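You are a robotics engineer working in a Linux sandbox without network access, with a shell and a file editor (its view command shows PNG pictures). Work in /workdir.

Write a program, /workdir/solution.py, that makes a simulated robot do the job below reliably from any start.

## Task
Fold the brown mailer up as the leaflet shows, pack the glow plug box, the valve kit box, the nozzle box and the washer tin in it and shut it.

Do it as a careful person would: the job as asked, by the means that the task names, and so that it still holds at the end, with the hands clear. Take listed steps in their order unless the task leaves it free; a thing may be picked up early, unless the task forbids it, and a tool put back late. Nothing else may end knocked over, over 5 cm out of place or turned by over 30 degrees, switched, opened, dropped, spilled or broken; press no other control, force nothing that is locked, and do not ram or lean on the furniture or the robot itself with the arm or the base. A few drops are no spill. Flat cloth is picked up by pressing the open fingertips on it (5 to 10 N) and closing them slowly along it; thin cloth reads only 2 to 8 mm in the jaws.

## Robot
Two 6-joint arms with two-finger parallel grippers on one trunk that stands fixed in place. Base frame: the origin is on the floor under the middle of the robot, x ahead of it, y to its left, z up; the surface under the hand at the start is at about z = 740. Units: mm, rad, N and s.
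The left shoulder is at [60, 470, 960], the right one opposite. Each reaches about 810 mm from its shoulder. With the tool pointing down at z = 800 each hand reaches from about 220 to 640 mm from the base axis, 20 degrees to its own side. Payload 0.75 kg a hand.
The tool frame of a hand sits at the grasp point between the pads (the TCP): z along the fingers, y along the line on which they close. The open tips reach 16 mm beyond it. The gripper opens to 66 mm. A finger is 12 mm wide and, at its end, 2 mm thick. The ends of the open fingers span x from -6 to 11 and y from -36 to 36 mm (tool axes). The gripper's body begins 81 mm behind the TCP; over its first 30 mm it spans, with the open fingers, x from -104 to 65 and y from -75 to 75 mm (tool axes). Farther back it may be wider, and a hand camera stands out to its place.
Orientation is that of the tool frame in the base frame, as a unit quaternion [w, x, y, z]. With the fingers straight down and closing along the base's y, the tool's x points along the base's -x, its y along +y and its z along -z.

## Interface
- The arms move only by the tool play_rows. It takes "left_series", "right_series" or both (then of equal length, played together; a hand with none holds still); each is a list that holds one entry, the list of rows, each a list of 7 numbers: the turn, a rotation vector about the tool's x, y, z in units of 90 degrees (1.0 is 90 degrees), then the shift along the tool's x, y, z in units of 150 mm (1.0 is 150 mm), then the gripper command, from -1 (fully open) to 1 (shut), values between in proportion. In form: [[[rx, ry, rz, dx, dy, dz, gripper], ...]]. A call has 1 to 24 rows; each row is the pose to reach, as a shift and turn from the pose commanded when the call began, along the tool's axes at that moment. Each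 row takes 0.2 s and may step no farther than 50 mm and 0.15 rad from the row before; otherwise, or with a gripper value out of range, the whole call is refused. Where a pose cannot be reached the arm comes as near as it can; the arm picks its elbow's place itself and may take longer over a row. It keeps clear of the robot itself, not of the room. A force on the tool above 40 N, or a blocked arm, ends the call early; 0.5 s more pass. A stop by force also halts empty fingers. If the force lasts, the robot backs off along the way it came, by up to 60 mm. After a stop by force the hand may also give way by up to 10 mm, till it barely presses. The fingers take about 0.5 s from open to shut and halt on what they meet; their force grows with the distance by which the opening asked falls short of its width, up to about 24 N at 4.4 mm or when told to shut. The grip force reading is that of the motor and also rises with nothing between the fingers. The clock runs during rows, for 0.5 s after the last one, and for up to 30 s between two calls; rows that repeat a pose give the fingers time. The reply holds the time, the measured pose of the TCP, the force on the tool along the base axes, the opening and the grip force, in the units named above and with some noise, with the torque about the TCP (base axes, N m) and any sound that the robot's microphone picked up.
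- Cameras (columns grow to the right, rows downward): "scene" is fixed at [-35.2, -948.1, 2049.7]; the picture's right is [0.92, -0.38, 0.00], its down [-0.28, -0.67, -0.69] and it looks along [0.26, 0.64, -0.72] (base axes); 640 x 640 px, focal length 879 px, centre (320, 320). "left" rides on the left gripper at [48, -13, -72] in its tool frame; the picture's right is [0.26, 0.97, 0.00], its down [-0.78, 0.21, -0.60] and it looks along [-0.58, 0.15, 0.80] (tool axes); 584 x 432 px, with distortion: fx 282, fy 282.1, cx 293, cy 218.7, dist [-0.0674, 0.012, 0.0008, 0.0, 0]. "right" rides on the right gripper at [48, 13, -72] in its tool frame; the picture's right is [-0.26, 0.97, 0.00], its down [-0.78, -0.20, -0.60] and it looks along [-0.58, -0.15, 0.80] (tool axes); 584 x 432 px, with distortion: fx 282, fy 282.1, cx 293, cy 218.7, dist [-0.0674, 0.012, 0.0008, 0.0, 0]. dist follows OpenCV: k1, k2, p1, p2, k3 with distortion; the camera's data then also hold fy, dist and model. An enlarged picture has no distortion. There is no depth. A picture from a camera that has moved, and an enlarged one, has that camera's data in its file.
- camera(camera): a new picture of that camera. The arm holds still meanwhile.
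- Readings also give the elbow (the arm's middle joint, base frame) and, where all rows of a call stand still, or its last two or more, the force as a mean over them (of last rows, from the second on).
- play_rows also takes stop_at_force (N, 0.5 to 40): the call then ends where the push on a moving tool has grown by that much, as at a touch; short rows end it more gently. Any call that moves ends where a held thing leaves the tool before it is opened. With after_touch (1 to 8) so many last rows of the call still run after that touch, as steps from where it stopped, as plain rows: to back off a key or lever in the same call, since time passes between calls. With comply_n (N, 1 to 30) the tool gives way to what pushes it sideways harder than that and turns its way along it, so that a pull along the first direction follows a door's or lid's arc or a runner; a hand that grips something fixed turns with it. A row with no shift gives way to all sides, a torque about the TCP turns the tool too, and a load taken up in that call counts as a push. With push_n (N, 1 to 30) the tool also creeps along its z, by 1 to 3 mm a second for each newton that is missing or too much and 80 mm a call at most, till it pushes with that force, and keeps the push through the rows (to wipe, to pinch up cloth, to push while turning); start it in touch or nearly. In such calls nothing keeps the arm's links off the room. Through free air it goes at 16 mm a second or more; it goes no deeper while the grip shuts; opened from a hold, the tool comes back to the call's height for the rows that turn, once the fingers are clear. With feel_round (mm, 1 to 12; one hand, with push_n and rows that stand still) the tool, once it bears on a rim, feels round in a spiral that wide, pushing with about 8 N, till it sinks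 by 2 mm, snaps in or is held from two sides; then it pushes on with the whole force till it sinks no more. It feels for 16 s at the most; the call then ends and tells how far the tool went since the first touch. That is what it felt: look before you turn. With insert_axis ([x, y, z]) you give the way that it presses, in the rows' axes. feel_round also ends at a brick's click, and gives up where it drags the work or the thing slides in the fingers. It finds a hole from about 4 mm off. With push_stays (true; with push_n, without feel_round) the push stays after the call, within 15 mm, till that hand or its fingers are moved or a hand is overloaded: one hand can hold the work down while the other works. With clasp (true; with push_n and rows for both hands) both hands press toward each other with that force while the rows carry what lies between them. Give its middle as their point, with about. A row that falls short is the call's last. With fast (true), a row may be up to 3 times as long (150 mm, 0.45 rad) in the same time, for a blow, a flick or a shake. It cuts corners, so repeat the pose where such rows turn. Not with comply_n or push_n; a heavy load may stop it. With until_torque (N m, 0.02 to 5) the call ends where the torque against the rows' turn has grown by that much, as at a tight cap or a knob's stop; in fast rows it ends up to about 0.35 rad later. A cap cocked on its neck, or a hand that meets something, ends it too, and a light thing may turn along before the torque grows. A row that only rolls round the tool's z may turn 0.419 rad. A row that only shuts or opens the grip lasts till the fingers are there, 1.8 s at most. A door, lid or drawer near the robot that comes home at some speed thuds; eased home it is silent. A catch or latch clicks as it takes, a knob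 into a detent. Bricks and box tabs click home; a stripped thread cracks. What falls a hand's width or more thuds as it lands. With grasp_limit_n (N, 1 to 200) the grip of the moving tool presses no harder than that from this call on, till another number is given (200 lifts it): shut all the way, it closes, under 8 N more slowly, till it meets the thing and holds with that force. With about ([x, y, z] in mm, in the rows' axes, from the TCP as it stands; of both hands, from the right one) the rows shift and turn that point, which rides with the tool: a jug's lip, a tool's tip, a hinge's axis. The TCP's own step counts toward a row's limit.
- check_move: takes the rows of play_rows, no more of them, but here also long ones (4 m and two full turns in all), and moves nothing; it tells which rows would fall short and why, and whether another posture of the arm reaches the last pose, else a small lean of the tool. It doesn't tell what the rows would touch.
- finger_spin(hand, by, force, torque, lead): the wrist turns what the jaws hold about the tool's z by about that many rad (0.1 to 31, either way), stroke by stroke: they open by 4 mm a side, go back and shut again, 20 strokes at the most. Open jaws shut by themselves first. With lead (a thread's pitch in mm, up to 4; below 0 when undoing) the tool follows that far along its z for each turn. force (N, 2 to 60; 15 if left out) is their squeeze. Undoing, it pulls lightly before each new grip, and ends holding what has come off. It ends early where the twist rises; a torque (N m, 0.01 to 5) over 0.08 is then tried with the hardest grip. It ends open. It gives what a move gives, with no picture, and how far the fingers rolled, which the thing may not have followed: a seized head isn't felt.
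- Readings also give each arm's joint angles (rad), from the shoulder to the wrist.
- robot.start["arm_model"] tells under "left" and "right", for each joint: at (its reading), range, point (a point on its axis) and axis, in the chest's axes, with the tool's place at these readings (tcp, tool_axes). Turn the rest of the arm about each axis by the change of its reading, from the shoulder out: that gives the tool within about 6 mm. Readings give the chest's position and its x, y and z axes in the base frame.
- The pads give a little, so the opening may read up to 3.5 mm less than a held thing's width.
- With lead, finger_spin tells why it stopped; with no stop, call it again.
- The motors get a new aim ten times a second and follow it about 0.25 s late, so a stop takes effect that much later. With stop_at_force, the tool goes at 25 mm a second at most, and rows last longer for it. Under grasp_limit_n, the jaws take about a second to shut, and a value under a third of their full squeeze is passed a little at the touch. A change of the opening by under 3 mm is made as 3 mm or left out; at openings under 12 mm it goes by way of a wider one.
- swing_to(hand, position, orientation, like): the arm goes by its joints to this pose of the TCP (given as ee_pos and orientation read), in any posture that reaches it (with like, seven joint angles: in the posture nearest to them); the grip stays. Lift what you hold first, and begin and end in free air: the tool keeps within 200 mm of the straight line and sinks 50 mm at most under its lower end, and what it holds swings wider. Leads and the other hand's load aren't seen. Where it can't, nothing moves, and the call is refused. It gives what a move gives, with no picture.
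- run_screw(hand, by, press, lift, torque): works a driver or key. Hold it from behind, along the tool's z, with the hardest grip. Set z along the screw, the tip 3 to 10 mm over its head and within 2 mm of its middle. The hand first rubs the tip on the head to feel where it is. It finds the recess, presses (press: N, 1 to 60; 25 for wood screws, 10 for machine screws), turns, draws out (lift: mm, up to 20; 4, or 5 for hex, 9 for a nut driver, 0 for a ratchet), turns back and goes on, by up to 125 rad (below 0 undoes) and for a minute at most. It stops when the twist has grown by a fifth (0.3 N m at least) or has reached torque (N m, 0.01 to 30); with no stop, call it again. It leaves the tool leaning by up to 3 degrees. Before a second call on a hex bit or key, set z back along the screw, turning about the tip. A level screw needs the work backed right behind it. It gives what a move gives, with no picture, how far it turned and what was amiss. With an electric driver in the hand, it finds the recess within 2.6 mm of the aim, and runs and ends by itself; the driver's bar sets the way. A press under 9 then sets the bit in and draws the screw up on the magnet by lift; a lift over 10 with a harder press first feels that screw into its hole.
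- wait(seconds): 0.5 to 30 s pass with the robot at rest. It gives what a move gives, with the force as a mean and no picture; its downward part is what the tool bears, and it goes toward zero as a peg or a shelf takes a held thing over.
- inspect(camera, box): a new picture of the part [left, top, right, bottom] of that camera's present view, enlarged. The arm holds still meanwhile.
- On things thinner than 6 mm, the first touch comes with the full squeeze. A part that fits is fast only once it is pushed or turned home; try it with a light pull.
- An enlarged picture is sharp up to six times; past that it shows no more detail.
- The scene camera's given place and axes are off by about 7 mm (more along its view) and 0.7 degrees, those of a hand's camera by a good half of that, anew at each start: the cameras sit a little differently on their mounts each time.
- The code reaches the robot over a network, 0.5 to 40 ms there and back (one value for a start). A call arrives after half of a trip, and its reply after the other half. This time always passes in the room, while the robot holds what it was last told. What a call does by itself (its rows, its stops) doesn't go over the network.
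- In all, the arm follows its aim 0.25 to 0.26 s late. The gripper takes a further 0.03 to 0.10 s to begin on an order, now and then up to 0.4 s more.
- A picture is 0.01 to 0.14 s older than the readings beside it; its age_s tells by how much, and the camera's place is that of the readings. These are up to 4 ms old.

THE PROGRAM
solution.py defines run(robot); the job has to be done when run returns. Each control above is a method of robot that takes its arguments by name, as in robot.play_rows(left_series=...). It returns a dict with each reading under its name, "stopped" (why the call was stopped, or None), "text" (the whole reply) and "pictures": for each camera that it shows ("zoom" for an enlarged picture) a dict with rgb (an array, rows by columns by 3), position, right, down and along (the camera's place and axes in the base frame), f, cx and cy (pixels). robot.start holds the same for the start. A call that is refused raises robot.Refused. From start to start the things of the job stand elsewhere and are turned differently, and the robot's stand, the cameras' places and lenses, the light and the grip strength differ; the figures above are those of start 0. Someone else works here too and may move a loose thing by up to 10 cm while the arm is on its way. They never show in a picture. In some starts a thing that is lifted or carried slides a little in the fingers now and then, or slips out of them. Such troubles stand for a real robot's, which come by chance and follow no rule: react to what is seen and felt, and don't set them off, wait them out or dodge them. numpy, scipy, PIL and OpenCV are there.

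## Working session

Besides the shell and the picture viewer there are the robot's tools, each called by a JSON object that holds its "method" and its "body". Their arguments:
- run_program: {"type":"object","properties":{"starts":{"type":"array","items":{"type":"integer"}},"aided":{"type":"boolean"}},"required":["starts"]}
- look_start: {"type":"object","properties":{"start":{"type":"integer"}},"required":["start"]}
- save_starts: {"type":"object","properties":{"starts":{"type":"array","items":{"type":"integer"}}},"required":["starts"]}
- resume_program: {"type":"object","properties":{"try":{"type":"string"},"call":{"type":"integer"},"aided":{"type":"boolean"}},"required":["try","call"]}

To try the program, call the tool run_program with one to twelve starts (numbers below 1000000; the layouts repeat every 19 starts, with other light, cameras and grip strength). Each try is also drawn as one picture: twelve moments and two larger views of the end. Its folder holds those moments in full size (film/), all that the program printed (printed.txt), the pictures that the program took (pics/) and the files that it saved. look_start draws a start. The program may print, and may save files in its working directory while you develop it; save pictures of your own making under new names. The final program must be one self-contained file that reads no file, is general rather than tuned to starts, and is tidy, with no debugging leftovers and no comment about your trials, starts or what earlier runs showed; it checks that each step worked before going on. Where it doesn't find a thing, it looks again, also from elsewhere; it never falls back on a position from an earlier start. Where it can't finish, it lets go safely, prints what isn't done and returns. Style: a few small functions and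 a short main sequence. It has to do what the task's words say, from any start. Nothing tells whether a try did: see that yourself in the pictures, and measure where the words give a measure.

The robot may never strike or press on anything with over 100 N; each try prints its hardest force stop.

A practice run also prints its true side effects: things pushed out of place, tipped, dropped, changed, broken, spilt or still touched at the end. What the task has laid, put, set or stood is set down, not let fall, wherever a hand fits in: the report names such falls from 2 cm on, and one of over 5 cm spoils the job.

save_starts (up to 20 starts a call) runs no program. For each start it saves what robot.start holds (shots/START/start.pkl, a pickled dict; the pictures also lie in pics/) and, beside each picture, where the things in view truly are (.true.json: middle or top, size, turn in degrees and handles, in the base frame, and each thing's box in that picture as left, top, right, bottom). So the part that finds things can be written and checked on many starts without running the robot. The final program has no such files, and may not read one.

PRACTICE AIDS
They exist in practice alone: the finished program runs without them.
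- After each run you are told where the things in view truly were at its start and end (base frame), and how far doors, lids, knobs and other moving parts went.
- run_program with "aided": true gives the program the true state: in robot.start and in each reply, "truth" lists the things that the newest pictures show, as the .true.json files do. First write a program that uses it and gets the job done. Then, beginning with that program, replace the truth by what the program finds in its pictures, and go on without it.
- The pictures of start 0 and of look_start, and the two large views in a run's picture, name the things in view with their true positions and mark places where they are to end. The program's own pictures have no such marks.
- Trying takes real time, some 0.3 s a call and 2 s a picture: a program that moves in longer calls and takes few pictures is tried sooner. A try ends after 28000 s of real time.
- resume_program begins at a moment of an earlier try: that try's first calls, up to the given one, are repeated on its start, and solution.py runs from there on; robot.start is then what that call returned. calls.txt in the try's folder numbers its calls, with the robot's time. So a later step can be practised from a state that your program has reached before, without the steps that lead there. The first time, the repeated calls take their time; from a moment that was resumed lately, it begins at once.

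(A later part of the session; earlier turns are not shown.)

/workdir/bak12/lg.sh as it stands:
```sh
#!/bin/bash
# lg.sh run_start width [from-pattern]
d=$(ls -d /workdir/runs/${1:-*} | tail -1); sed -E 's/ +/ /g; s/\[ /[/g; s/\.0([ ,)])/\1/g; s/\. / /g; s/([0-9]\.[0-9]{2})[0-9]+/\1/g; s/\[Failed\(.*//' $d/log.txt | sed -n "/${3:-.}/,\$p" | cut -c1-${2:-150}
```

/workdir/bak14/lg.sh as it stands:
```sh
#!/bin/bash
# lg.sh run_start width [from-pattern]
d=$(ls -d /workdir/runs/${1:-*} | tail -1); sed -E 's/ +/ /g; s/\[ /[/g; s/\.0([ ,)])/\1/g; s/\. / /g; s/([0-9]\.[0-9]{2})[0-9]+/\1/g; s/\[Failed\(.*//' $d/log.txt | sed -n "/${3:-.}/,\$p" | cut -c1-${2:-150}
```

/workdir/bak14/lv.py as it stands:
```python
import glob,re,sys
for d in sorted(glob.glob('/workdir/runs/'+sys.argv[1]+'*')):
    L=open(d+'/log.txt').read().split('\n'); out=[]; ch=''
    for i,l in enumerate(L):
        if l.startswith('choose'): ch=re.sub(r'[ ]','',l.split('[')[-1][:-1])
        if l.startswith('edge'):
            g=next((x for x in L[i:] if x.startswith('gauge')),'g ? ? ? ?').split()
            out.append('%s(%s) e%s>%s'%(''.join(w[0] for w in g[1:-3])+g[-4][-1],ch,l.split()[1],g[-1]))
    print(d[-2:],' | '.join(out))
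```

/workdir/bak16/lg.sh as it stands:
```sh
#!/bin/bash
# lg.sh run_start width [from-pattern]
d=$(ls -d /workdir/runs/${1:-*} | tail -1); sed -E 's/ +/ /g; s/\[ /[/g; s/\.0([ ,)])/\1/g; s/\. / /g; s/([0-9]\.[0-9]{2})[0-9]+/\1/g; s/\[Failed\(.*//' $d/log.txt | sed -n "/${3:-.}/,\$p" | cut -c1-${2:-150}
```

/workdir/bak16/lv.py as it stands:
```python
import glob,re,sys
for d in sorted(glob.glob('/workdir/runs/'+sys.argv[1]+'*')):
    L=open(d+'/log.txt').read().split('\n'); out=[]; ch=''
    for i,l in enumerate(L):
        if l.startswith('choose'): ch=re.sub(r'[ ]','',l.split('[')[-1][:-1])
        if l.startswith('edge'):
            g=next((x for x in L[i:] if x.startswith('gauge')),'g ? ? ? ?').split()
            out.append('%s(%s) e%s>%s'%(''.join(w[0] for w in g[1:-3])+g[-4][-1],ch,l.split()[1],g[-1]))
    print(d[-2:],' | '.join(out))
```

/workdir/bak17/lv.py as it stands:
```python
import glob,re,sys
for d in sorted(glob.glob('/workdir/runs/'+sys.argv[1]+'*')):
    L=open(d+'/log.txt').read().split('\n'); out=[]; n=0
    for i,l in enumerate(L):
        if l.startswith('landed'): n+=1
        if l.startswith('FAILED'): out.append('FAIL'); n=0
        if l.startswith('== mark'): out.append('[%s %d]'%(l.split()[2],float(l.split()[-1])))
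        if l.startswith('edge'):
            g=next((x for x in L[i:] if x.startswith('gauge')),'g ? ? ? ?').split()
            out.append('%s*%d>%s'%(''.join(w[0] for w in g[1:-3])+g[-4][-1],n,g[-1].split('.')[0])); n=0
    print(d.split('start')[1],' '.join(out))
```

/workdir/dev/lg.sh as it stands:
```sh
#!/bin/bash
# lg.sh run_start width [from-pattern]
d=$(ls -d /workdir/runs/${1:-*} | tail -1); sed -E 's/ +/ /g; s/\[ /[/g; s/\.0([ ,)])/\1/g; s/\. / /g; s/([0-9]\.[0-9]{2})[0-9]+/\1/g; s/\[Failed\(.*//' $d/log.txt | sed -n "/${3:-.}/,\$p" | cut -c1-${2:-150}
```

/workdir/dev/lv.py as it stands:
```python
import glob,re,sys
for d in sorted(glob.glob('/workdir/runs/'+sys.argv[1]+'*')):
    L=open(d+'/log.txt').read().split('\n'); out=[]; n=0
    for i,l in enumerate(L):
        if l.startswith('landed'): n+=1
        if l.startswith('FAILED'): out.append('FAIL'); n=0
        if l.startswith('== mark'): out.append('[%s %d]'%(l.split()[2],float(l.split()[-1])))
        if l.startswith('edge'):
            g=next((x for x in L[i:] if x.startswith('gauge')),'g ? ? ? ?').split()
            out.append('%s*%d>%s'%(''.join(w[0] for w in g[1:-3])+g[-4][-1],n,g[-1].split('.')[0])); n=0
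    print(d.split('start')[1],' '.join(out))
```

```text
truly, at the end (base frame, mm): brown mailer middle [383.0, 173.0, 741.0], turned 77.0 degrees; glow plug box middle [573.0, -12.0, 762.0], turned -74.0 degrees; brown mailer inside top [379.0, 174.0, 743.0], turned 77.0 degrees; valve kit box middle [504.0, 3.0, 761.0], turned -74.0 degrees; nozzle box middle [389.0, -14.0, 762.0], turned -80.0 degrees; washer tin middle [455.0, -81.0, 761.0], turned -77.0 degrees; brown mailer right lid wing middle [368.0, 259.0, 853.0], turned to 94.0 degrees (shut 90.0, open 0.0); brown mailer tuck flap middle [327.0, 186.0, 930.0], turned to 0.3 degrees (shut 90.0, open 0.0); brown mailer right wall top middle [404.0, 261.0, 800.0], turned to 82.3 degrees (shut 90.0, open 0.0); brown mailer lid middle [329.0, 185.0, 852.0], turned to -1.4 degrees (shut 90.0, open 0.0); brown mailer right outer wall middle [404.0, 264.0, 771.0], turned to 89.6 degrees (shut 90.0, open 0.0); brown mailer right inner wall middle [403.0, 257.0, 772.0], turned to 96.9 degrees (shut 90.0, open 0.0); brown mailer right front ear middle [433.0, 254.0, 769.0], turned to 89.5 degrees (shut 90.0, open 0.0); orange t-shirt middle [291.0, 701.0, 783.0], its own corners (two of the hem, then the upper outer ends) [[175.0, 677.0, 749.0], [326.0, 725.0, 745.0], [218.0, 568.0, 756.0], [199.0, 765.0, 749.0]], the middle of its top edge [432.0, 657.0, 746.0], 14% lying open; brown mailer back wall middle [331.0, 185.0, 771.0], turned to 89.7 degrees (shut 90.0, open 0.0); blue cloth middle [446.0, -234.0, 758.0], its own corners [[558.0, -180.0, 751.0], [531.0, -265.0, 741.0], [349.0, -238.0, 741.0], [435.0, -144.0, 748.0]], 26% lying open
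truly, parts that move: brown mailer front wall turns from 90 (shut) to 0 (open) degrees: 0 at the start, 0 to 142.7 on the way, 89.5 at the end; brown mailer back wall turns from 90 (shut) to 0 (open) degrees: -0 at the start, -0 to 140.3 on the way, 89.7 at the end; brown mailer left outer wall turns from 90 (shut) to 0 (open) degrees: -0 at the start, -4 to 90.5 on the way, 89.6 at the end; brown mailer left front ear turns from 90 (shut) to 0 (open) degrees: -0 at the start, -13.2 to 153.7 on the way, 89.5 at the end; brown mailer right outer wall turns from 90 (shut) to 0 (open) degrees: -0 at the start, -5.9 to 90.6 on the way, 89.6 at the end; brown mailer left back ear turns from 90 (shut) to 0 (open) degrees: 0 at the start, -10.9 to 152.6 on the way, 89.5 at the end; brown mailer right front ear turns from 90 (shut) to 0 (open) degrees: -0 at the start, -13.2 to 164.7 on the way, 89.5 at the end; brown mailer left wall top turns from 90 (shut) to 0 (open) degrees: 0 at the start, 0 to 83.2 on the way, 82.3 at the end

start 100: the program ran to its end; ended at 618 s after 303 calls; force stops 0; side effects: mailer back is still touched; picture: runs/106_start100/film.png
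truly, at the start (base frame, mm): brown mailer middle [372.0, 10.0, 741.0], turned -89.0 degrees; glow plug box middle [288.0, -296.0, 762.0], turned 87.0 degrees; brown mailer inside top [376.0, 10.0, 743.0], turned -89.0 degrees; valve kit box middle [348.0, -333.0, 761.0], turned 87.0 degrees; nozzle box middle [462.0, -354.0, 762.0], turned 81.0 degrees; washer tin middle [422.0, -269.0, 761.0], turned 84.0 degrees; brown mailer front wall middle [290.0, 8.0, 741.0], turned to 0.0 degrees (shut 90.0, open 0.0); brown mailer right front ear middle [293.0, -105.0, 741.0], turned to -0.0 degrees (shut 90.0, open 0.0); brown mailer left front ear middle [289.0, 122.0, 741.0], turned to -0.0 degrees (shut 90.0, open 0.0); spares board middle [379.0, -306.0, 746.0], turned 84.0 degrees; brown mailer right outer wall middle [375.0, -113.0, 741.0], turned to -0.0 degrees (shut 90.0, open 0.0); brown mailer left outer wall middle [370.0, 132.0, 741.0], turned to -0.0 degrees (shut 90.0, open 0.0); blue cloth middle [291.0, -491.0, 758.0], its own corners [[414.0, -477.0, 751.0], [360.0, -548.0, 741.0], [197.0, -462.0, 741.0], [310.0, -402.0, 748.0]], 26% lying open; brown mailer back wall middle [456.0, 11.0, 741.0], turned to -0.0 degrees (shut 90.0, open 0.0); brown mailer right wall top middle [375.0, -145.0, 741.0], turned to 0.0 degrees (shut 90.0, open 0.0); brown mailer left wall top middle [370.0, 165.0, 741.0], turned to 0.0 degrees (shut 90.0, open 0.0)
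truly, at the end (base frame, mm): brown mailer middle [414.0, 36.0, 742.0], turned -76.0 degrees; glow plug box middle [288.0, -296.0, 762.0], turned 87.0 degrees; brown mailer inside top [418.0, 37.0, 743.0], turned -76.0 degrees; valve kit box middle [348.0, -333.0, 761.0], turned 87.0 degrees; nozzle box middle [462.0, -354.0, 762.0], turned 81.0 degrees; washer tin middle [422.0, -269.0, 761.0], turned 84.0 degrees; brown mailer left back ear middle [466.0, 166.0, 742.0], turned to 0.1 degrees (shut 90.0, open 0.0); brown mailer left outer wall middle [385.0, 155.0, 742.0], turned to 0.1 degrees (shut 90.0, open 0.0); brown mailer left wall top middle [377.0, 186.0, 742.0], turned to -0.0 degrees (shut 90.0, open 0.0); brown mailer left inner wall middle [370.0, 217.0, 742.0], turned to -0.0 degrees (shut 90.0, open 0.0); brown mailer left lid wing middle [550.0, 176.0, 742.0], turned to 0.1 degrees (shut 90.0, open 0.0); brown mailer back wall middle [495.0, 56.0, 741.0], turned to 0.0 degrees (shut 90.0, open 0.0); brown mailer left front ear middle [330.0, 132.0, 769.0], turned to -0.8 degrees (shut 90.0, open 0.0); brown mailer lid middle [574.0, 75.0, 742.0], turned to 0.0 degrees (shut 90.0, open 0.0); brown mailer front wall middle [358.0, 22.0, 770.0], turned to 80.9 degrees (shut 90.0, open 0.0); brown mailer tuck flap middle [649.0, 94.0, 742.0], turned to -0.0 degrees (shut 90.0, open 0.0)
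truly, parts that move: brown mailer front wall turns from 90 (shut) to 0 (open) degrees: 0 at the start, 0 to 139.9 on the way, 80.9 at the end; brown mailer right front ear turns from 90 (shut) to 0 (open) degrees: -0 at the start, -7.2 to -0 on the way, -0.8 at the end; brown mailer left front ear turns from 90 (shut) to 0 (open) degrees: -0 at the start, -7.2 to -0 on the way, -0.8 at the end; brown mailer right outer wall turns from 90 (shut) to 0 (open) degrees: -0 at the start, -0.9 to 0.4 on the way, 0 at the end; brown mailer left outer wall turns from 90 (shut) to 0 (open) degrees: -0 at the start, -0 to 0.3 on the way, 0.1 at the end; brown mailer back wall turns from 90 (shut) to 0 (open) degrees: -0 at the start, -0.1 to 0.1 on the way, 0 at the end; brown mailer right wall top turns from 90 (shut) to 0 (open) degrees: 0 at the start, -0.3 to 0.2 on the way, -0.3 at the end; brown mailer left wall top turns from 90 (shut) to 0 (open) degrees: 0 at the start, 0 to 0 on the way, -0 at the end

start 102: the program ran to its end; ended at 2058 s after 844 calls; force stops 0; side effects: none; picture: runs/106_start102/film.png
truly, at the start (base frame, mm): brown mailer middle [441.0, 225.0, 741.0], turned -52.0 degrees; glow plug box middle [612.0, -115.0, 762.0], turned -76.0 degrees; brown mailer inside top [444.0, 227.0, 743.0], turned -52.0 degrees; valve kit box middle [543.0, -98.0, 761.0], turned -76.0 degrees; nozzle box middle [428.0, -113.0, 762.0], turned -82.0 degrees; washer tin middle [492.0, -181.0, 761.0], turned -79.0 degrees; blue cloth middle [500.0, -338.0, 758.0], its own corners [[609.0, -280.0, 751.0], [585.0, -366.0, 741.0], [403.0, -345.0, 741.0], [485.0, -249.0, 748.0]], 26% lying open; brown mailer front wall middle [376.0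, 174.0, 741.0], turned to 0.0 degrees (shut 90.0, open 0.0); brown mailer left front ear middle [307.0, 264.0, 741.0], turned to -0.0 degrees (shut 90.0, open 0.0); brown mailer right front ear middle [447.0, 85.0, 741.0], turned to -0.0 degrees (shut 90.0, open 0.0); brown mailer left outer wall middle [365.0, 321.0, 741.0], turned to -0.0 degrees (shut 90.0, open 0.0); brown mailer right outer wall middle [516.0, 128.0, 741.0], turned to -0.0 degrees (shut 90.0, open 0.0); brown mailer left wall top middle [346.0, 347.0, 741.0], turned to 0.0 degrees (shut 90.0, open 0.0); brown mailer right wall top middle [536.0, 103.0, 741.0], turned to 0.0 degrees (shut 90.0, open 0.0); brown mailer left inner wall middle [326.0, 372.0, 741.0], turned to 0.0 degrees (shut 90.0, open 0.0); brown mailer right inner wall middle [556.0, 78.0, 741.0], turned to 0.0 degrees (shut 90.0, open 0.0)
truly, at the end (base frame, mm): brown mailer middle [695.0, 301.0, 741.0], turned -70.0 degrees; glow plug box middle [727.0, 313.0, 753.0], turned 113.0 degrees; brown mailer inside top [699.0, 302.0, 743.0], turned -70.0 degrees; valve kit box middle [662.0, 344.0, 752.0], turned -163.0 degrees; nozzle box middle [701.0, 238.0, 753.0], turned -157.0 degrees; washer tin middle [683.0, 289.0, 752.0], turned 40.0 degrees; brown mailer tuck flap middle [658.0, 287.0, 885.0], turned to 37.7 degrees (shut 90.0, open 0.0); brown mailer left lid wing middle [669.0, 379.0, 827.0], turned to 90.3 degrees (shut 90.0, open 0.0); brown mailer left wall top middle [664.0, 386.0, 799.0], turned to 93.8 degrees (shut 90.0, open 0.0); brown mailer left outer wall middle [663.0, 389.0, 771.0], turned to 89.5 degrees (shut 90.0, open 0.0); brown mailer lid middle [713.0, 307.0, 840.0], turned to 38.5 degrees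 (shut 90.0, open 0.0); brown mailer left inner wall middle [666.0, 382.0, 771.0], turned to 85.5 degrees (shut 90.0, open 0.0); brown mailer front wall middle [644.0, 282.0, 770.0], turned to 89.6 degrees (shut 90.0, open 0.0); brown mailer right lid wing middle [724.0, 226.0, 827.0], turned to 94.5 degrees (shut 90.0, open 0.0); brown mailer back wall middle [745.0, 319.0, 771.0], turned to 91.3 degrees (shut 90.0, open 0.0); brown mailer right wall top middle [725.0, 216.0, 800.0], turned to 89.7 degrees (shut 90.0, open 0.0)
truly, parts that move: brown mailer front wall turns from 90 (shut) to 0 (open) degrees: 0 at the start, 0 to 137.5 on the way, 89.6 at the end; brown mailer left front ear turns from 90 (shut) to 0 (open) degrees: -0 at the start, -3.9 to 155.3 on the way, 89.5 at the end; brown mailer right front ear turns from 90 (shut) to 0 (open) degrees: -0 at the start, -3.9 to 165.7 on the way, 89.5 at the end; brown mailer left outer wall turns from 90 (shut) to 0 (open) degrees: -0 at the start, -4.5 to 90.5 on the way, 89.5 at the end; brown mailer right outer wall turns from 90 (shut) to 0 (open) degrees: -0 at the start, -1.4 to 90.6 on the way, 89.5 at the end; brown mailer left wall top turns from 90 (shut) to 0 (open) degrees: 0 at the start, 0 to 95.1 on the way, 93.8 at the end; brown mailer right wall top turns from 90 (shut) to 0 (open) degrees: 0 at the start, -0.3 to 98.2 on the way, 89.7 at the end; brown mailer left inner wall turns from 90 (shut) to 0 (open) degrees: 0 at the start, 0 to 102 on the way, 85.5 at the end

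start 103: the program ran to its end; ended at 1633 s after 712 calls; force stops 0; side effects: none; picture: runs/106_start103/film.png
truly, at the start (base frame, mm): brown mailer middle [360.0, 241.0, 741.0], turned -67.0 degrees; glow plug box middle [539.0, -111.0, 762.0], turned -75.0 degrees; brown mailer inside top [364.0, 242.0, 743.0], turned -67.0 degrees; valve kit box middle [471.0, -94.0, 761.0], turned -75.0 degrees; nozzle box middle [355.0, -110.0, 762.0], turned -81.0 degrees; washer tin middle [420.0, -178.0, 761.0], turned -78.0 degrees; brown mailer back wall middle [437.0, 273.0, 741.0], turned to -0.0 degrees (shut 90.0, open 0.0); brown mailer right outer wall middle [408.0, 128.0, 741.0], turned to -0.0 degrees (shut 90.0, open 0.0); brown mailer right back ear middle [480.0, 168.0, 741.0], turned to 0.0 degrees (shut 90.0, open 0.0); brown mailer front wall middle [284.0, 208.0, 741.0], turned to 0.0 degrees (shut 90.0, open 0.0); brown mailer right wall top middle [421.0, 98.0, 741.0], turned to 0.0 degrees (shut 90.0, open 0.0); brown mailer lid middle [512.0, 305.0, 741.0], turned to -0.0 degrees (shut 90.0, open 0.0); brown mailer right front ear middle [329.0, 104.0, 741.0], turned to -0.0 degrees (shut 90.0, open 0.0); brown mailer left back ear middle [391.0, 377.0, 741.0], turned to 0.0 degrees (shut 90.0, open 0.0); brown mailer left outer wall middle [312.0, 354.0, 741.0], turned to -0.0 degrees (shut 90.0, open 0.0); brown mailer right lid wing middle [552.0, 210.0, 741.0], turned to 0.0 degrees (shut 90.0, open 0.0)
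truly, at the end (base frame, mm): brown mailer left wall top middle [353.0, 299.0, 799.0], turned to 94.2 degrees (shut 90.0, open 0.0); brown mailer left outer wall middle [352.0, 302.0, 771.0], turned to 89.5 degrees (shut 90.0, open 0.0); brown mailer left lid wing middle [356.0, 291.0, 776.0], turned to 90.6 degrees (shut 90.0, open 0.0); brown mailer left inner wall middle [354.0, 296.0, 771.0], turned to 85.1 degrees (shut 90.0, open 0.0); orange t-shirt middle [312.0, 617.0, 783.0], its own corners (two of the hem, then the upper outer ends) [[195.0, 598.0, 749.0], [348.0, 639.0, 745.0], [233.0, 487.0, 756.0], [222.0, 684.0, 749.0]], the middle of its top edge [450.0, 567.0, 746.0], 14% lying open; blue cloth middle [428.0, -324.0, 758.0], its own corners [[541.0, -274.0, 751.0], [511.0, -359.0, 741.0], [330.0, -324.0, 741.0], [420.0, -234.0, 748.0]], 26% lying open; brown mailer lid middle [381.0, 214.0, 797.0], turned to 91.2 degrees (shut 90.0, open 0.0); laundry tray middle [320.0, 610.0, 762.0], turned -81.0 degrees; brown mailer front wall middle [329.0, 197.0, 770.0], turned to 89.1 degrees (shut 90.0, open 0.0); brown mailer tuck flap middle [332.0, 197.0, 769.0], turned to 88.4 degrees (shut 90.0, open 0.0); brown mailer back wall middle [431.0, 230.0, 771.0], turned to 91.3 degrees (shut 90.0, open 0.0); brown mailer right wall top middle [408.0, 128.0, 800.0], turned to 82.7 degrees (shut 90.0, open 0.0); brown mailer right lid wing middle [406.0, 137.0, 776.0], turned to 94.9 degrees (shut 90.0, open 0.0); brown mailer right inner wall middle [407.0, 131.0, 772.0], turned to 96.6 degrees (shut 90.0, open 0.0); brown mailer right front ear middle [379.0, 118.0, 769.0], turned to 89.5 degrees (shut 90.0, open 0.0); brown mailer right outer wall middle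 [409.0, 125.0, 771.0], turned to 89.6 degrees (shut 90.0, open 0.0)
truly, parts that move: brown mailer back wall turns from 90 (shut) to 0 (open) degrees: -0 at the start, -0.1 to 142 on the way, 91.3 at the end; brown mailer right outer wall turns from 90 (shut) to 0 (open) degrees: -0 at the start, -2.7 to 90.6 on the way, 89.6 at the end; brown mailer right back ear turns from 90 (shut) to 0 (open) degrees: 0 at the start, -12.3 to 158.3 on the way, 89.5 at the end; brown mailer front wall turns from 90 (shut) to 0 (open) degrees: 0 at the start, 0 to 142.5 on the way, 89.1 at the end; brown mailer right wall top turns from 90 (shut) to 0 (open) degrees: 0 at the start, -2.6 to 98.5 on the way, 82.7 at the end; brown mailer lid turns from 90 (shut) to 0 (open) degrees: -0 at the start, -2.7 to 91.2 on the way, 91.2 at the end; brown mailer right front ear turns from 90 (shut) to 0 (open) degrees: -0 at the start, -12.9 to 164.3 on the way, 89.5 at the end; brown mailer left back ear turns from 90 (shut) to 0 (open) degrees: 0 at the start, -15.9 to 162.9 on the way, 89.5 at the end

start 105: the program ran to its end; ended at 1499 s after 604 calls; force stops 0; side effects: none; picture: runs/106_start105/film.png
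truly, at the start (base frame, mm): brown mailer middle [378.0, 193.0, 741.0], turned -81.0 degrees; glow plug box middle [518.0, -132.0, 762.0], turned -80.0 degrees; brown mailer inside top [382.0, 193.0, 743.0], turned -81.0 degrees; valve kit box middle [451.0, -111.0, 761.0], turned -80.0 degrees; nozzle box middle [335.0, -118.0, 762.0], turned -86.0 degrees; washer tin middle [395.0, -190.0, 761.0], turned -83.0 degrees; spares board middle [427.0, -144.0, 746.0], turned -83.0 degrees; brown mailer right inner wall middle [406.0, 8.0, 741.0], turned to 0.0 degrees (shut 90.0, open 0.0); brown mailer right wall top middle [401.0, 40.0, 741.0], turned to 0.0 degrees (shut 90.0, open 0.0); blue cloth middle [362.0, -375.0, 758.0], its own corners [[481.0, -342.0, 751.0], [439.0, -421.0, 741.0], [265.0, -360.0, 741.0], [367.0, -284.0, 748.0]], 26% lying open; brown mailer right outer wall middle [397.0, 72.0, 741.0], turned to -0.0 degrees (shut 90.0, open 0.0); brown mailer right front ear middle [315.0, 68.0, 741.0], turned to -0.0 degrees (shut 90.0, open 0.0); brown mailer front wall middle [296.0, 180.0, 741.0], turned to 0.0 degrees (shut 90.0, open 0.0); red peg middle [620.0, -233.0, 746.0], turned -3.0 degrees; brown mailer right back ear middle [476.0, 93.0, 741.0], turned to 0.0 degrees (shut 90.0, open 0.0); yellow peg middle [621.0, -283.0, 746.0], turned 6.0 degrees
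truly, at the end (base frame, mm): brown mailer middle [383.0, 120.0, 742.0], turned 74.0 degrees; glow plug box middle [519.0, -137.0, 762.0], turned -79.0 degrees; valve kit box middle [451.0, -116.0, 761.0], turned -79.0 degrees; nozzle box middle [336.0, -123.0, 762.0], turned -85.0 degrees; washer tin middle [396.0, -196.0, 761.0], turned -82.0 degrees; brown mailer right lid wing middle [357.0, 235.0, 852.0], turned to 0.8 degrees (shut 90.0, open 0.0); brown mailer right inner wall middle [429.0, 278.0, 774.0], turned to 10.9 degrees (shut 90.0, open 0.0); brown mailer right front ear middle [438.0, 198.0, 769.0], turned to 90.4 degrees (shut 90.0, open 0.0); brown mailer right wall top middle [426.0, 268.0, 745.0], turned to 59.5 degrees (shut 90.0, open 0.0); brown mailer right outer wall middle [417.0, 238.0, 742.0], turned to 0.1 degrees (shut 90.0, open 0.0); brown mailer right back ear middle [372.0, 238.0, 770.0], turned to 30.0 degrees (shut 90.0, open 0.0); brown mailer tuck flap middle [326.0, 137.0, 930.0], turned to 0.9 degrees (shut 90.0, open 0.0); brown mailer lid middle [328.0, 136.0, 852.0], turned to 0.5 degrees (shut 90.0, open 0.0); blue cloth middle [362.0, -375.0, 758.0], its own corners [[481.0, -342.0, 751.0], [439.0, -421.0, 741.0], [265.0, -360.0, 741.0], [367.0, -284.0, 748.0]], 26% lying open; brown mailer front wall middle [436.0, 105.0, 770.0], turned to 89.2 degrees (shut 90.0, open 0.0); brown mailer back wall middle [330.0, 136.0, 771.0], turned to 87.8 degrees (shut 90.0, open 0.0)
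truly, parts that move: brown mailer right inner wall turns from 90 (shut) to 0 (open) degrees: 0 at the start, 0 to 67.8 on the way, 10.9 at the end; brown mailer right wall top turns from 90 (shut) to 0 (open) degrees: 0 at the start, -0.4 to 104.5 on the way, 59.5 at the end; brown mailer right outer wall turns from 90 (shut) to 0 (open) degrees: -0 at the start, -2.4 to 4.7 on the way, 0.1 at the end; brown mailer right front ear turns from 90 (shut) to 0 (open) degrees: -0 at the start, -12 to 158.3 on the way, 90.4 at the end; brown mailer front wall turns from 90 (shut) to 0 (open) degrees: 0 at the start, 0 to 142.1 on the way, 89.2 at the end; brown mailer right back ear turns from 90 (shut) to 0 (open) degrees: 0 at the start, -7.6 to 48 on the way, 30 at the end; brown mailer left inner wall turns from 90 (shut) to 0 (open) degrees: 0 at the start, 0 to 100.2 on the way, 84.2 at the end; brown mailer left wall top turns from 90 (shut) to 0 (open) degrees: 0 at the start, 0 to 95.1 on the way, 95.1 at the end

start 107: the program ran to its end; ended at 1750 s after 759 calls; force stops 0; side effects: none; picture: runs/106_start107/film.png
truly, at the start (base frame, mm): brown mailer middle [481.0, 341.0, 741.0], turned -149.0 degrees; glow plug box middle [539.0, -47.0, 762.0], turned -95.0 degrees; brown mailer inside top [483.0, 338.0, 743.0], turned -149.0 degrees; valve kit box middle [480.0, -9.0, 761.0], turned -95.0 degrees; nozzle box middle [366.0, 15.0, 762.0], turned -101.0 degrees; washer tin middle [404.0, -71.0, 761.0], turned -98.0 degrees; brown mailer front wall middle [439.0, 413.0, 741.0], turned to 0.0 degrees (shut 90.0, open 0.0); spares board middle [448.0, -34.0, 746.0], turned -98.0 degrees; brown mailer right front ear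 middle [342.0, 354.0, 741.0], turned to -0.0 degrees (shut 90.0, open 0.0); brown mailer left front ear middle [537.0, 470.0, 741.0], turned to -0.0 degrees (shut 90.0, open 0.0); brown mailer right outer wall middle [375.0, 279.0, 741.0], turned to -0.0 degrees (shut 90.0, open 0.0); brown mailer left outer wall middle [586.0, 404.0, 741.0], turned to -0.0 degrees (shut 90.0, open 0.0); brown mailer back wall middle [523.0, 270.0, 741.0], turned to -0.0 degrees (shut 90.0, open 0.0); brown mailer right wall top middle [348.0, 263.0, 741.0], turned to 0.0 degrees (shut 90.0, open 0.0); brown mailer left wall top middle [614.0, 420.0, 741.0], turned to 0.0 degrees (shut 90.0, open 0.0); brown mailer right back ear middle [425.0, 213.0, 741.0], turned to 0.0 degrees (shut 90.0, open 0.0)
truly, at the end (base frame, mm): brown mailer right wall top middle [341.0, 397.0, 800.0], turned to 82.1 degrees (shut 90.0, open 0.0); brown mailer right lid wing middle [343.0, 388.0, 776.0], turned to 92.5 degrees (shut 90.0, open 0.0); brown mailer right outer wall middle [340.0, 400.0, 771.0], turned to 89.6 degrees (shut 90.0, open 0.0); brown mailer right inner wall middle [342.0, 393.0, 772.0], turned to 97.2 degrees (shut 90.0, open 0.0); brown mailer lid middle [365.0, 310.0, 797.0], turned to 91.2 degrees (shut 90.0, open 0.0); brown mailer back wall middle [314.0, 295.0, 771.0], turned to 91.3 degrees (shut 90.0, open 0.0); brown mailer front wall middle [418.0, 325.0, 770.0], turned to 89.1 degrees (shut 90.0, open 0.0); brown mailer tuck flap middle [415.0, 324.0, 769.0], turned to 88.4 degrees (shut 90.0, open 0.0); blue cloth middle [381.0, -291.0, 758.0], its own corners [[501.0, -259.0, 751.0], [458.0, -338.0, 741.0], [285.0, -275.0, 741.0], [388.0, -200.0, 748.0]],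 26% lying open; brown mailer left wall top middle [390.0, 223.0, 799.0], turned to 93.9 degrees (shut 90.0, open 0.0); brown mailer left lid wing middle [387.0, 232.0, 776.0], turned to 92.5 degrees (shut 90.0, open 0.0); orange t-shirt middle [413.0, 657.0, 783.0], its own corners (two of the hem, then the upper outer ends) [[294.0, 656.0, 749.0], [452.0, 673.0, 745.0], [315.0, 540.0, 756.0], [335.0, 737.0, 749.0]], the middle of its top edge [542.0, 586.0, 746.0], 14% lying open; brown mailer left inner wall middle [389.0, 227.0, 771.0], turned to 85.3 degrees (shut 90.0, open 0.0); brown mailer left outer wall middle [391.0, 220.0, 771.0], turned to 89.5 degrees (shut 90.0, open 0.0); laundry tray middle [420.0, 649.0, 762.0], turned -90.0 degrees
truly, parts that move: brown mailer front wall turns from 90 (shut) to 0 (open) degrees: 0 at the start, 0 to 145.4 on the way, 89.1 at the end; brown mailer right front ear turns from 90 (shut) to 0 (open) degrees: -0 at the start, -20.6 to 159.2 on the way, 89.5 at the end; brown mailer left front ear turns from 90 (shut) to 0 (open) degrees: -0 at the start, -20.6 to 163.1 on the way, 89.5 at the end; brown mailer right outer wall turns from 90 (shut) to 0 (open) degrees: -0 at the start, -0.8 to 90.5 on the way, 89.6 at the end; brown mailer left outer wall turns from 90 (shut) to 0 (open) degrees: -0 at the start, -0.1 to 90.6 on the way, 89.5 at the end; brown mailer back wall turns from 90 (shut) to 0 (open) degrees: -0 at the start, -0 to 145.7 on the way, 91.3 at the end; brown mailer right wall top turns from 90 (shut) to 0 (open) degrees: 0 at the start, -1.2 to 96.8 on the way, 82.1 at the end; brown mailer left wall top turns from 90 (shut) to 0 (open) degrees: 0 at the start, -0.1 to 96.5 on the way, 93.9 at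 the end

start 108: the program ran to its end; ended at 1688 s after 696 calls; force stops 1, the hardest at 40 N; side effects: none; picture: runs/106_start108/film.png
truly, at the start (base frame, mm): brown mailer middle [302.0, 328.0, 741.0], turned -80.0 degrees; glow plug box middle [524.0, -11.0, 762.0], turned -74.0 degrees; brown mailer inside top [306.0, 329.0, 743.0], turned -80.0 degrees; valve kit box middle [454.0, 4.0, 761.0], turned -74.0 degrees; nozzle box middle [340.0, -16.0, 762.0], turned -80.0 degrees; washer tin middle [407.0, -82.0, 761.0], turned -77.0 degrees; spares board middle [434.0, -32.0, 746.0], turned -77.0 degrees; brown mailer back wall middle [384.0, 343.0, 741.0], turned to -0.0 degrees (shut 90.0, open 0.0); brown mailer right back ear middle [402.0, 230.0, 741.0], turned to 0.0 degrees (shut 90.0, open 0.0); brown mailer right inner wall middle [335.0, 144.0, 741.0], turned to 0.0 degrees (shut 90.0, open 0.0); brown mailer right outer wall middle [323.0, 207.0, 741.0], turned to -0.0 degrees (shut 90.0, open 0.0); brown mailer lid middle [464.0, 357.0, 741.0], turned to -0.0 degrees (shut 90.0, open 0.0); blue cloth middle [408.0, -232.0, 758.0], its own corners [[521.0, -182.0, 751.0], [491.0, -266.0, 741.0], [310.0, -231.0, 741.0], [400.0, -141.0, 748.0]], 26% lying open; brown mailer front wall middle [221.0, 314.0, 741.0], turned to -0.0 degrees (shut 90.0, open 0.0); brown mailer left back ear middle [363.0, 454.0, 741.0], turned to 0.0 degrees (shut 90.0, open 0.0); brown mailer right lid wing middle [483.0, 255.0, 741.0], turned to 0.0 degrees (shut 90.0, open 0.0)
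truly, at the end (base frame, mm): brown mailer right wall top middle [356.0, 271.0, 800.0], turned to 82.9 degrees (shut 90.0, open 0.0); brown mailer right outer wall middle [355.0, 274.0, 771.0], turned to 89.6 degrees (shut 90.0, open 0.0); brown mailer right lid wing middle [358.0, 262.0, 776.0], turned to 93.5 degrees (shut 90.0, open 0.0); brown mailer right inner wall middle [357.0, 267.0, 772.0], turned to 96.3 degrees (shut 90.0, open 0.0); brown mailer lid middle [378.0, 184.0, 797.0], turned to 91.2 degrees (shut 90.0, open 0.0); blue cloth middle [408.0, -232.0, 758.0], its own corners [[521.0, -182.0, 751.0], [491.0, -266.0, 741.0], [310.0, -231.0, 741.0], [400.0, -141.0, 748.0]], 26% lying open; orange t-shirt middle [293.0, 709.0, 783.0], its own corners (two of the hem, then the upper outer ends) [[176.0, 690.0, 749.0], [329.0, 732.0, 745.0], [214.0, 579.0, 756.0], [203.0, 777.0, 749.0]], the middle of its top edge [431.0, 660.0, 746.0], 14% lying open; brown mailer back wall middle [327.0, 170.0, 771.0], turned to 91.3 degrees (shut 90.0, open 0.0); laundry tray middle [301.0, 703.0, 762.0], turned -81.0 degrees; brown mailer front wall middle [431.0, 197.0, 770.0], turned to 89.1 degrees (shut 90.0, open 0.0); brown mailer tuck flap middle [428.0, 196.0, 769.0], turned to 88.3 degrees (shut 90.0, open 0.0); brown mailer left wall top middle [401.0, 96.0, 799.0], turned to 94.8 degrees (shut 90.0, open 0.0); brown mailer left lid wing middle [398.0, 104.0, 776.0], turned to 89.9 degrees (shut 90.0, open 0.0); brown mailer left inner wall middle [400.0, 100.0, 770.0], turned to 84.5 degrees (shut 90.0, open 0.0)
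truly, parts that move: brown mailer back wall turns from 90 (shut) to 0 (open) degrees: -0 at the start, -0.2 to 142.7 on the way, 91.3 at the end; brown mailer right back ear turns from 90 (shut) to 0 (open) degrees: 0 at the start, -13.8 to 159.7 on the way, 89.5 at the end; brown mailer right inner wall turns from 90 (shut) to 0 (open) degrees: 0 at the start, -0.5 to 99.7 on the way, 96.3 at the end; brown mailer right outer wall turns from 90 (shut) to 0 (open) degrees: -0 at the start, -3 to 90.4 on the way, 89.6 at the end; brown mailer lid turns from 90 (shut) to 0 (open) degrees: -0 at the start, -2.4 to 91.2 on the way, 91.2 at the end; brown mailer front wall turns from 90 (shut) to 0 (open) degrees: -0 at the start, -0 to 144.8 on the way, 89.1 at the end; brown mailer left back ear turns from 90 (shut) to 0 (open) degrees: 0 at the start, -17.6 to 156.4 on the way, 89.5 at the end; brown mailer right lid wing turns from 90 (shut) to 0 (open) degrees: 0 at the start, 0 to 166.6 on the way, 93.5 at the end
```

```bash
cd /workdir/dev; python3 lv.py 106; grep -H -E "^(FAILED|OVERTIME)" ../runs/106*/log.txt | sed 's/.*start//; s/\/log.txt//' | cut -c1-110
```

```text
100 [s0 41] [s1 41] ft*1>19 ft*1>33 [s2 110] [s3 257] beL*2>0 beL*1>0 beL*1>0 beL*2>0 beL*2>0 FAIL beL*1>0 FAIL beL*1>0 beL*2>0 beL*1>0
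102 [s0 39] beL*2>26 beL*1>36 [s1 88] ft*1>23 ft*1>38 [s2 135] [s3 268] [s4 357] iL*1>24 iL*1>32 [s5 479] [s6 778] [s7 886] iR*1>0 iR*1>24 [s8 1212] [s9 1335] [s10 1361] [s11 1657] FAIL FAIL
103 [s0 39] beL*2>22 beL*1>37 [s1 86] ft*1>21 ft*1>36 [s2 132] [s3 190] [s4 270] iL*1>23 iL*1>29 [s5 391] [s6 734] FAIL [s7 852] iR*1>6 iR*1>27 [s8 1117] [s9 1236] [s10 1256] [s11 1545] [s12 1627]
105 [s0 42] beL*1>22 beL*1>39 [s1 86] ft*1>24 ft*1>40 [s2 167] [s3 255] [s4 352] iL*1>22 [s5 461] [s6 737] [s7 842] iR*1>14 iR*1>24 FAIL FAIL FAIL
107 [s0 39] beL*2>21 beL*1>37 [s1 91] ft*1>22 ft*1>37 [s2 141] [s3 239] [s4 339] iL*1>18 iL*1>31 [s5 513] [s6 870] [s7 1020] iR*1>0 iR*1>9 iR*1>27 [s8 1310] [s9 1361] [s10 1432] [s11 1662] [s12 1745]
108 [s0 32] beL*1>21 beL*1>37 [s1 80] ft*1>12 ft*1>30 [s2 166] [s3 324] [s4 365] iL*1>24 iL*1>28 [s5 545] [s6 811] [s7 919] iR*1>-0 iR*1>-0 iR*1>21 [s8 1258] [s9 1313] [s10 1386] [s11 1603] [s12 1682]
90 [s0 42] beL*1>25 beL*1>35 [s1 90] ft*1>22 ft*2>41 [s2 137] [s3 226] [s4 318] iL*1>24 iL*1>35 [s5 445] [s6 738] [s7 843] iR*1>7 iR*2>25 [s8 1194] [s9 1322] [s10 1353] [s11 1745] [s12 1826]
91 [s0 33] beL*1>23 beL*1>35 [s1 81] ft*1>22 ft*1>37 [s2 128] [s3 234] [s4 268] iL*1>20 iL*1>27 [s5 403] [s6 655] [s7 799] iR*1>0 FAIL ft*1>88 FAIL ft*1>87 FAIL FAIL
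95 [s0 40] beL*1>22 beL*1>36 [s1 87] ft*1>21 ft*1>37 [s2 178] [s3 235] [s4 269] iL*1>22 iL*1>30 [s5 398] FAIL FAIL FAIL
96 [s0 39] beL*2>23 beL*1>39 [s1 84] ft*2>21 ft*2>37 [s2 134] [s3 229] [s4 347] iL*2>24 iL*3>31 [s5 484] [s6 779] [s7 880] iR*1>11 iR*1>20 FAIL FAIL FAIL FAIL
97 [s0 40] beL*1>23 beL*1>38 [s1 87] ft*2>22 ft*1>42 [s2 137] [s3 229] [s4 331] iL*1>24 iL*1>29 [s5 460] [s6 749] [s7 888] iR*1>20 [s8 1169] [s9 1217] [s10 1242] [s11 1484] [s12 1582]
99 [s0 33] beL*2>23 beL*1>36 [s1 81] ft*1>21 ft*1>35 [s2 127] [s3 230] [s4 267] iL*1>19 iL*1>28 [s5 395] [s6 678] [s7 812] iR*1>0 iR*1>15 iR*1>26 [s8 1119] [s9 1170] FAIL FAIL
100:FAILED the back earL panel does not stay folded
100:FAILED the left hand has no way to get there
100:OVERTIME 617.9
102:FAILED the flap panel does not stay folded
102:FAILED the flap panel does not stay folded
102:OVERTIME 2057.7
103:FAILED the mailer is not where it was
105:FAILED the mailer is not where it was
105:FAILED the mailer is not where it was
105:FAILED the mailer is not where it was
105:OVERTIME 1499.0
91:FAILED the right hand has no way to get there
91:FAILED the left hand was stopped in row 3 (left hand): the force on the tool passed its limit at 40 N (the 
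91:FAILED the left hand was stopped in row 3 (left hand): the force on the tool passed its limit at 40 N (the 
91:FAILED there is no place where the hands can do it
95:FAILED the innerL panel is not in the grip
95:FAILED the innerL panel is not in the grip
95:FAILED the left hand was stopped in row 6 (left hand): the force on the tool passed its limit at 40 N (the 
95:OVERTIME 999.2
96:FAILED the mailer is not where it was
96:FAILED the mailer is not where it was
96:FAILED the mailer is not where it was
96:FAILED the mailer is not where it was
99:FAILED the glow plug box was not found
99:FAILED the glow plug box was not found
99:OVERTIME 1322.1
```

```bash
cd /workdir/dev; ./lg.sh 106_start96 130 'mark s7' | grep -Ev "^(go|way|there)" | head -120
```

```text
== mark s7 395 880.0
here [426.2 122.5 740 ] -24 inf [] 
@395
@398
choose 0.54 [34, 0, 0, 1]
@400
look 0.47 23 [1.6 -1.5 -1.9] -0.1
gripped 1.8
 #406 x=431 y=105 yaw=-56
 #407 x=442 y=79 yaw=260
 #408 x=415 y=61 yaw=216
 #409 x=374 y=67 yaw=171
@412
look 0.76 252 [-0.1 -4.6 0.8] -0.5
here [397.6 74.5 740 ] 171 1.45 [1.2 2 1.8 0.7 0.5 0.7 1.4 0.5] 
@415
choose 1.24 [62, 98, 0]
@417
 #419 LLW=96 L=6 tilt=3
look 0.85 110 [0.6 4.2 0.8] 1.2
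 #421 LLW=89 L=-1 x=367 yaw=168 tilt=0
 #423 LWT=84
hold 9 -29 [-0.4 -1.7 26 ] [-8.9 5.3 4.6]
choose 1.96 [50, -4, -90, 0, 8]
@423
 #424 LIW=95
look 0.66 25 [0.9 4.7 -0.3] -0.7
landed -0.8 [-3.3 3 8.5]
edge 61.7 1.2 [-3.3 3.7 18.9]
 #430 RWT=3 RIW=4
 #431 RWT=8 RIW=11
 #432 RIW=22
 TXT 433 982.1 ['stopped in row 3 (left hand): the held thing left the tool; the commanded pose is now the measured one'] stopped 
 #433 RWT=1 RIW=11
 #434 y=71
 #436 FW=84
rolled 54 24 [-8.6 11.7 22.2]
 #437 FW=88
@438
look 0.85 179 [2.5 1.7 2.6] -0.6
gauge innerR 12 1.6 11.3
choose 2.17 [np.float64(46.03), 0, -90, 0, 8]
hold 22 -48 [-4.8 -4.4 20.3] [-14.9 -1.5 0.8]
@441
look 0.98 40 [4.6 -2.7 -2.6] -0.8
landed 0.3 [-5.9 3.7 11.2]
edge 60.7 1.7 [-2.9 3.8 21 ]
 #448 RIW=16
 #449 RWT=5 RIW=24
 #450 RWT=7 RIW=34
 TXT 451 1008 ['stopped in row 3 (left hand): the held thing left the tool; the commanded pose is now the measured one'] stopped i
 #451 RIW=45
 #452 RWT=-0 RIW=21
rolled 53.3 26 [-6.3 7.2 22.1]
 #455 y=68
@456
 #457 TF=-0
look 0.77 237 [-1.4 4.5 3.4] -0.7
gauge innerR 30 2.7 20.7
@458
look 0.8 207 [-2.6 -1.3 -0.7] 0.9
gauge innerR 21 1.1 20.7
thread 7.95 [(0.7, 39, -69, 161), (0.9, 39, -89, 146), (0.6, 39, -89, 146), (0.4, 39, -89, 131), (0.2, 39, -89, 131), (0.2, 39, -1
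hold 22 -48 [-0.2 0.1 1.4] [-16 -3 2.1]
hold 22 -48 [-0.3 -0.9 2.2] [-16.1 -3 2.1]
hold 21 -48 [-0.4 -0.6 2.3] [-16.1 -3 2.1]
@463
look 0.78 102 [2.4 -2.2 -2.1] -0.2
 #468 RBE=2 x=370 y=4 yaw=156
 #469 x=357 y=-16 yaw=162
 #471 RIW=16 y=-14
 #472 LLW=98
@472
look 0.05 13 [-4.4 -2.2 -0.4] 0.5
look 0.72 72 [-6.8 82.9 -0.4] -6.0
gauge back earR 87 6 1.5
@474
 #475 y=-12
look 0.64 221 [2.2 -2.3 1.1] 0.0
look 0.59 202 [2 -2.1 0.7] 0.1
gauge back earR 87 6 1.5
@476
 #477 LLW=95
look 0.75 265 [0 -0.6 -0.7] -0.3
look 0.75 264 [0 -0.6 -0.6] -0.3
gauge back earR 87 6 1.5
@478
look 0.39 118 [-3.9 3.3 0.4] 0.5
look 0.45 147 [-5.7 3.7 1.1] 1.0
look 0.39 122 [-4 3.3 0.6] 0.5
gauge back earR 83 6 1.5
@481
 #482 y=-10
look 0.57 164 [0.4 -0.9 -0.3] -0.2
look 0.51 149 [0.9 -0.6 -0.2] -0.3
gauge back earR 87 6 1.5
thread 9.02 [(1.2, 40, -82, 78), (1.5, 40, -82, 78), (1.2, 40, -82, 78), (0.8, 40, -82, 78), (0.5, 40, -82, 78), (0.2, 40, -82, 78
@483
 #486 LLW=91 y=-7
@486
choose 3.52 [62, 98, 0]
@489
look 0.61 87 [2 -0.2 0.6] 0.3
hold 4 -24 [-2.3 -2.5 22.4] [1.1 -1.6 4 ]
@495
look 0.42 37 [1.3 -2.1 -0.3] -0.3
 #499 RFE=123
 #500 RFE=163 RBE=4
 #502 RFE=94 RBE=1
@503
look 0.61 167 [1.9 -3.2 1.3] -0.5
look 0.61 168 [2 -3.2 1.3] -0.5
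gauge front earR 86 6 93.7
@506
look 0.64 153 [-2.5 2.8 -1.8] 0.5
look 0.61 172 [-1.8 2.9 -1.6] 0.2
gauge front earR 86 6 93.7
@508
look 0.7 233 [-3 1 1.9] 0.8
look 0.7 232 [-3 1.1 1.9] 0.8
```

```bash
cd /workdir/dev; grep -h "TXT" ../runs/106*/log.txt | sed -E 's/TXT [0-9]+ [0-9.]+//; s/row [0-9]+/row N/g' | cut -c1-330 | sort | uniq -c | sort -rn | head -12; for s in 90 91 95 96 97 99 102 103 105 107 108; do echo "$s: $(grep -E "^hold|left the tool|== mark" ../runs/106_start$s/log.txt | sed -E 's/.*left the tool.*/SLIP/; s/== mark (s[0-9]+).*/\1/; s/^hold ([0-9]+).*/h\1/' | tr '\n' ' ')"; done
```

```text
     25    ['stopped in row N (left hand): the held thing left the tool; the commanded pose is now the measured one'] stopped in row N (left hand): the held thing left the tool; the commanded pose is now the measured one
     17    ['heard: click, click'] None
      2    ['stopped in row N (right hand): the held thing left the tool; the commanded pose is now the measured one'] stopped in row N (right hand): the held thing left the tool; the commanded pose is now the measured one
      2    ['stopped in row N (left hand): the force on the tool passed its limit at 40 N (the readings are from after the stop); the commanded pose is now the measured one'] stopped in row N (left hand): the force on the tool passed its limit at 40 N (the readings are from after the stop); the commanded pose is now the measured one
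      1    ['the left forearm leant on something, up to 22 N'] None
      1    ['the left forearm leant on something, up to 18 N', 'stopped in row N (left hand): the force on the tool passed its limit at 40 N (the readings are from after the stop); the commanded pose is now the measured one'] stopped in row N (left hand): the force on the tool passed its limit at 40 N (the readings are from after the st
      1    ['stopped in row N (right hand): the force on the tool passed its limit at 40 N (the readings are from after the stop); the commanded pose is now the measured one'] stopped in row N (right hand): the force on the tool passed its limit at 40 N (the readings are from after the stop); the commanded pose is now the measured one
90: s0 s1 s2 h9 s3 h10 s4 s5 h4 h4 SLIP s6 h5 s7 h4 SLIP h21 SLIP s8 h5 SLIP s9 s10 SLIP SLIP SLIP s11 s12 
91: s0 SLIP s1 s2 h7 h3 s3 s4 s5 h11 SLIP s6 h5 s7 h9 h10 h6 
95: s0 s1 s2 h6 h4 s3 s4 s5 h4 h9 h5 h8 
96: s0 s1 s2 h5 s3 h8 s4 s5 h11 SLIP s6 h30 h20 h18 h18 h18 h18 h18 h18 h16 h16 h19 h17 s7 h9 SLIP h22 SLIP h22 h22 h21 h4 h10 h4 h4 
97: s0 s1 s2 h11 h3 s3 h10 s4 s5 h10 s6 h10 s7 h5 SLIP h21 s8 s9 s10 s11 s12 
99: s0 s1 s2 h12 h3 s3 s4 s5 h11 s6 h11 s7 h5 SLIP s8 h22 s9 
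102: s0 s1 s2 h9 h3 s3 h12 s4 s5 h9 s6 h9 s7 h5 SLIP h22 SLIP s8 h22 h20 h20 h20 h19 h19 h20 h20 h19 h5 s9 s10 s11 
103: s0 s1 s2 h10 s3 h9 s4 s5 h11 SLIP s6 h29 h21 h21 h20 h20 h20 h11 s7 h8 SLIP h22 SLIP s8 h21 h22 h22 h22 h21 h19 h19 h20 h18 h7 s9 s10 SLIP s11 s12 
105: s0 s1 s2 h10 s3 h11 s4 s5 h9 s6 h10 s7 h6 SLIP h21 SLIP h22 h21 h21 h4 h6 h8 
107: s0 s1 s2 h12 s3 h11 s4 h9 s5 h11 s6 h13 s7 h4 SLIP h21 s8 s9 s10 s11 SLIP s12 
108: s0 SLIP s1 s2 h10 h26 h12 s3 s4 h4 h6 s5 h11 s6 h9 s7 h7 SLIP h22 s8 h3 s9 s10 SLIP s11 s12 
```

```bash
cd /workdir/dev; ./lg.sh 106_start105 130 'mark s7' | grep -Ev "^(go|way|there|@)" | head -90
```

```text
== mark s7 352 842.4
here [397.5 183.9 740 ] -18 inf [] 
choose 0.38 [34, 0, 0, 1]
look 0.44 16 [-2.2 0.3 -1 ] 0.2
gripped 1.9
 #363 x=430 y=169 yaw=-51
 #364 x=444 y=128 yaw=264
 #365 x=423 y=89 z=745 yaw=219
 #366 x=384 y=78 yaw=177
 #367 x=381 yaw=173
 #369 z=741
look 0.72 152 [-2.1 0.1 -0.5] 0.5
look 0.72 152 [-2.1 0.1 -0.5] 0.5
here [374 71.6 740 ] 173 3.42 [3.9 1.7 1.6 0.6 0.5 0.4 1.8 0.4] 
choose 3.92 [62, 98, 0]
 #376 LLW=93
look 0.73 93 [-0.8 3.1 0.1] -0.3
 #378 LLW=90 L=0
hold 6 -26 [-3.1 -4.7 23.1] [-4.3 4.1 3.4]
choose 1.73 [50, -4, -90, 0, 8]
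look 0.94 34 [-1.8 0.5 0.1] -0.3
landed -0.9 [-2.6 1.3 7 ]
edge 61.2 1.1 [-2.8 1.5 13.6]
 #387 RIW=4 RWT=2
 #388 RIW=11 RWT=7
 #389 RIW=18 RWT=12
 #390 RIW=33 RWT=10
 TXT 391 982.5 ['stopped in row 3 (left hand): the held thing left the tool; the commanded pose is now the measured one'] stopped 
 #391 RIW=14 RWT=0
rolled 51.3 26 [-0.9 1.5 17.1]
look 0.81 273 [1.3 -0.1 0.7] 0.1
gauge innerR 15 1.4 14.3
choose 1.47 [np.float64(45.08), -4, -90, 0, 8]
hold 21 -48 [-3.5 -4.9 23.3] [-5 4 2.6]
look 1 37 [-1.4 0.8 -1.3] -0.1
landed -0.6 [-5.6 4.6 9.2]
edge 60 2.2 [-1.8 2.6 18.7]
 TXT 405 1005.7 ['stopped in row 2 (left hand): the held thing left the tool; the commanded pose is now the measured one'] stopped
 #408 RIW=25
 #409 RIW=32 RWT=4
 #410 RIW=44
 #411 RIW=55
rolled 55.5 26 [-6.4 8.3 21.2]
 #412 RIW=24 RWT=0
look 0.77 188 [0.9 -1 0.2] -0.1
gauge innerR 27 1.4 24.1
thread 7.32 [(0.8, 50, -92, 157), (0.9, 40, -92, 157), (0.7, 40, -92, 142), (0.4, 40, -92, 127), (0.2, 40, -92, 127), (0.1, 40, -9
hold 22 -48 [1.1 0.7 1 ] [-5.3 3 4.6]
hold 21 -48 [1.4 0.9 0.8] [-5.3 3 4.6]
hold 21 -48 [0.7 0.8 1.2] [-5.3 3 4.6]
look 0.84 57 [1.9 -0.8 0.3] -0.7
 #423 LLW=102 RBE=48 y=44 yaw=170
 #424 LLW=99 RBE=30 x=360 y=39 yaw=177
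 #426 LLW=90 y=43 yaw=174
look 0.08 22 [6 2 0.2] -0.5
look 0.45 123 [15.1 37.4 -0.2] 2.0
look 0.44 122 [15.5 37.5 -0.3] 2.0
gauge back earR 87 6 29.7
look 0.22 71 [10.5 0.5 -1 ] 1.3
look 0.68 177 [14.3 36.5 -0.3] 1.7
gauge back earR 85 6 29.7
look 0.46 109 [1.1 -0.1 0.3] 0.0
look 0.47 111 [1 -0.1 0.4] 0.0
look 0.47 111 [1 -0 0.4] 0.0
gauge back earR 73 4 29.7
look 0.58 158 [1 2.5 2.2] -0.1
look 0.59 160 [1 2.5 2.2] -0.1
gauge back earR 74 6 29.7
thread 3.45 [(0, 40, -113, 36), (0.4, 40, -133, 21), (0.2, 40, -133, 21), (0.1, 40, -133, 21), (0.1, 40, -133, 21), (0.4, 40, -133
choose 4.23 [62, 98, 0]
 why [62, 98, 0] 1 wingL/f=3.7|
 why [62, 98, 0] -1 |
 why (62, 90, 0) 1 wingL/f=4.6|
 why (62, 90, 0) -1 |
 why (62, 90, 180) 1 wingL/f=4.6|room=16.0
 why (62, 90, 180) -1 |
look 0.63 88 [-1 0.7 -2 ] 0.1
hold 4 -24 [-5.1 -4.7 21.3] [-3.4 1.3 2.3]
look 0.65 68 [-1.2 -1.7 -2.1] -0.0
look 0.5 138 [0.7 -1.6 -0.1] 0.3
look 0.44 113 [-3.6 -1.7 0.9] 1.7
look 0.43 112 [-3.7 -1.7 0.8] 1.7
gauge back earR 88 4.2 29.7
look 0.5 141 [-0 -1.2 -0.1] 0.2
look 0.49 135 [-0.5 -1.1 -0.1] 0.3
look 0.49 141 [-0.4 -1 -0.1] 0.3
gauge back earR 88 6 29.7
look 0.65 220 [-0.6 0.4 0.3] -0.0
look 0.63 215 [-0.6 0.3 0.3] 0.0
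gauge back earR 88 6 29.7
```

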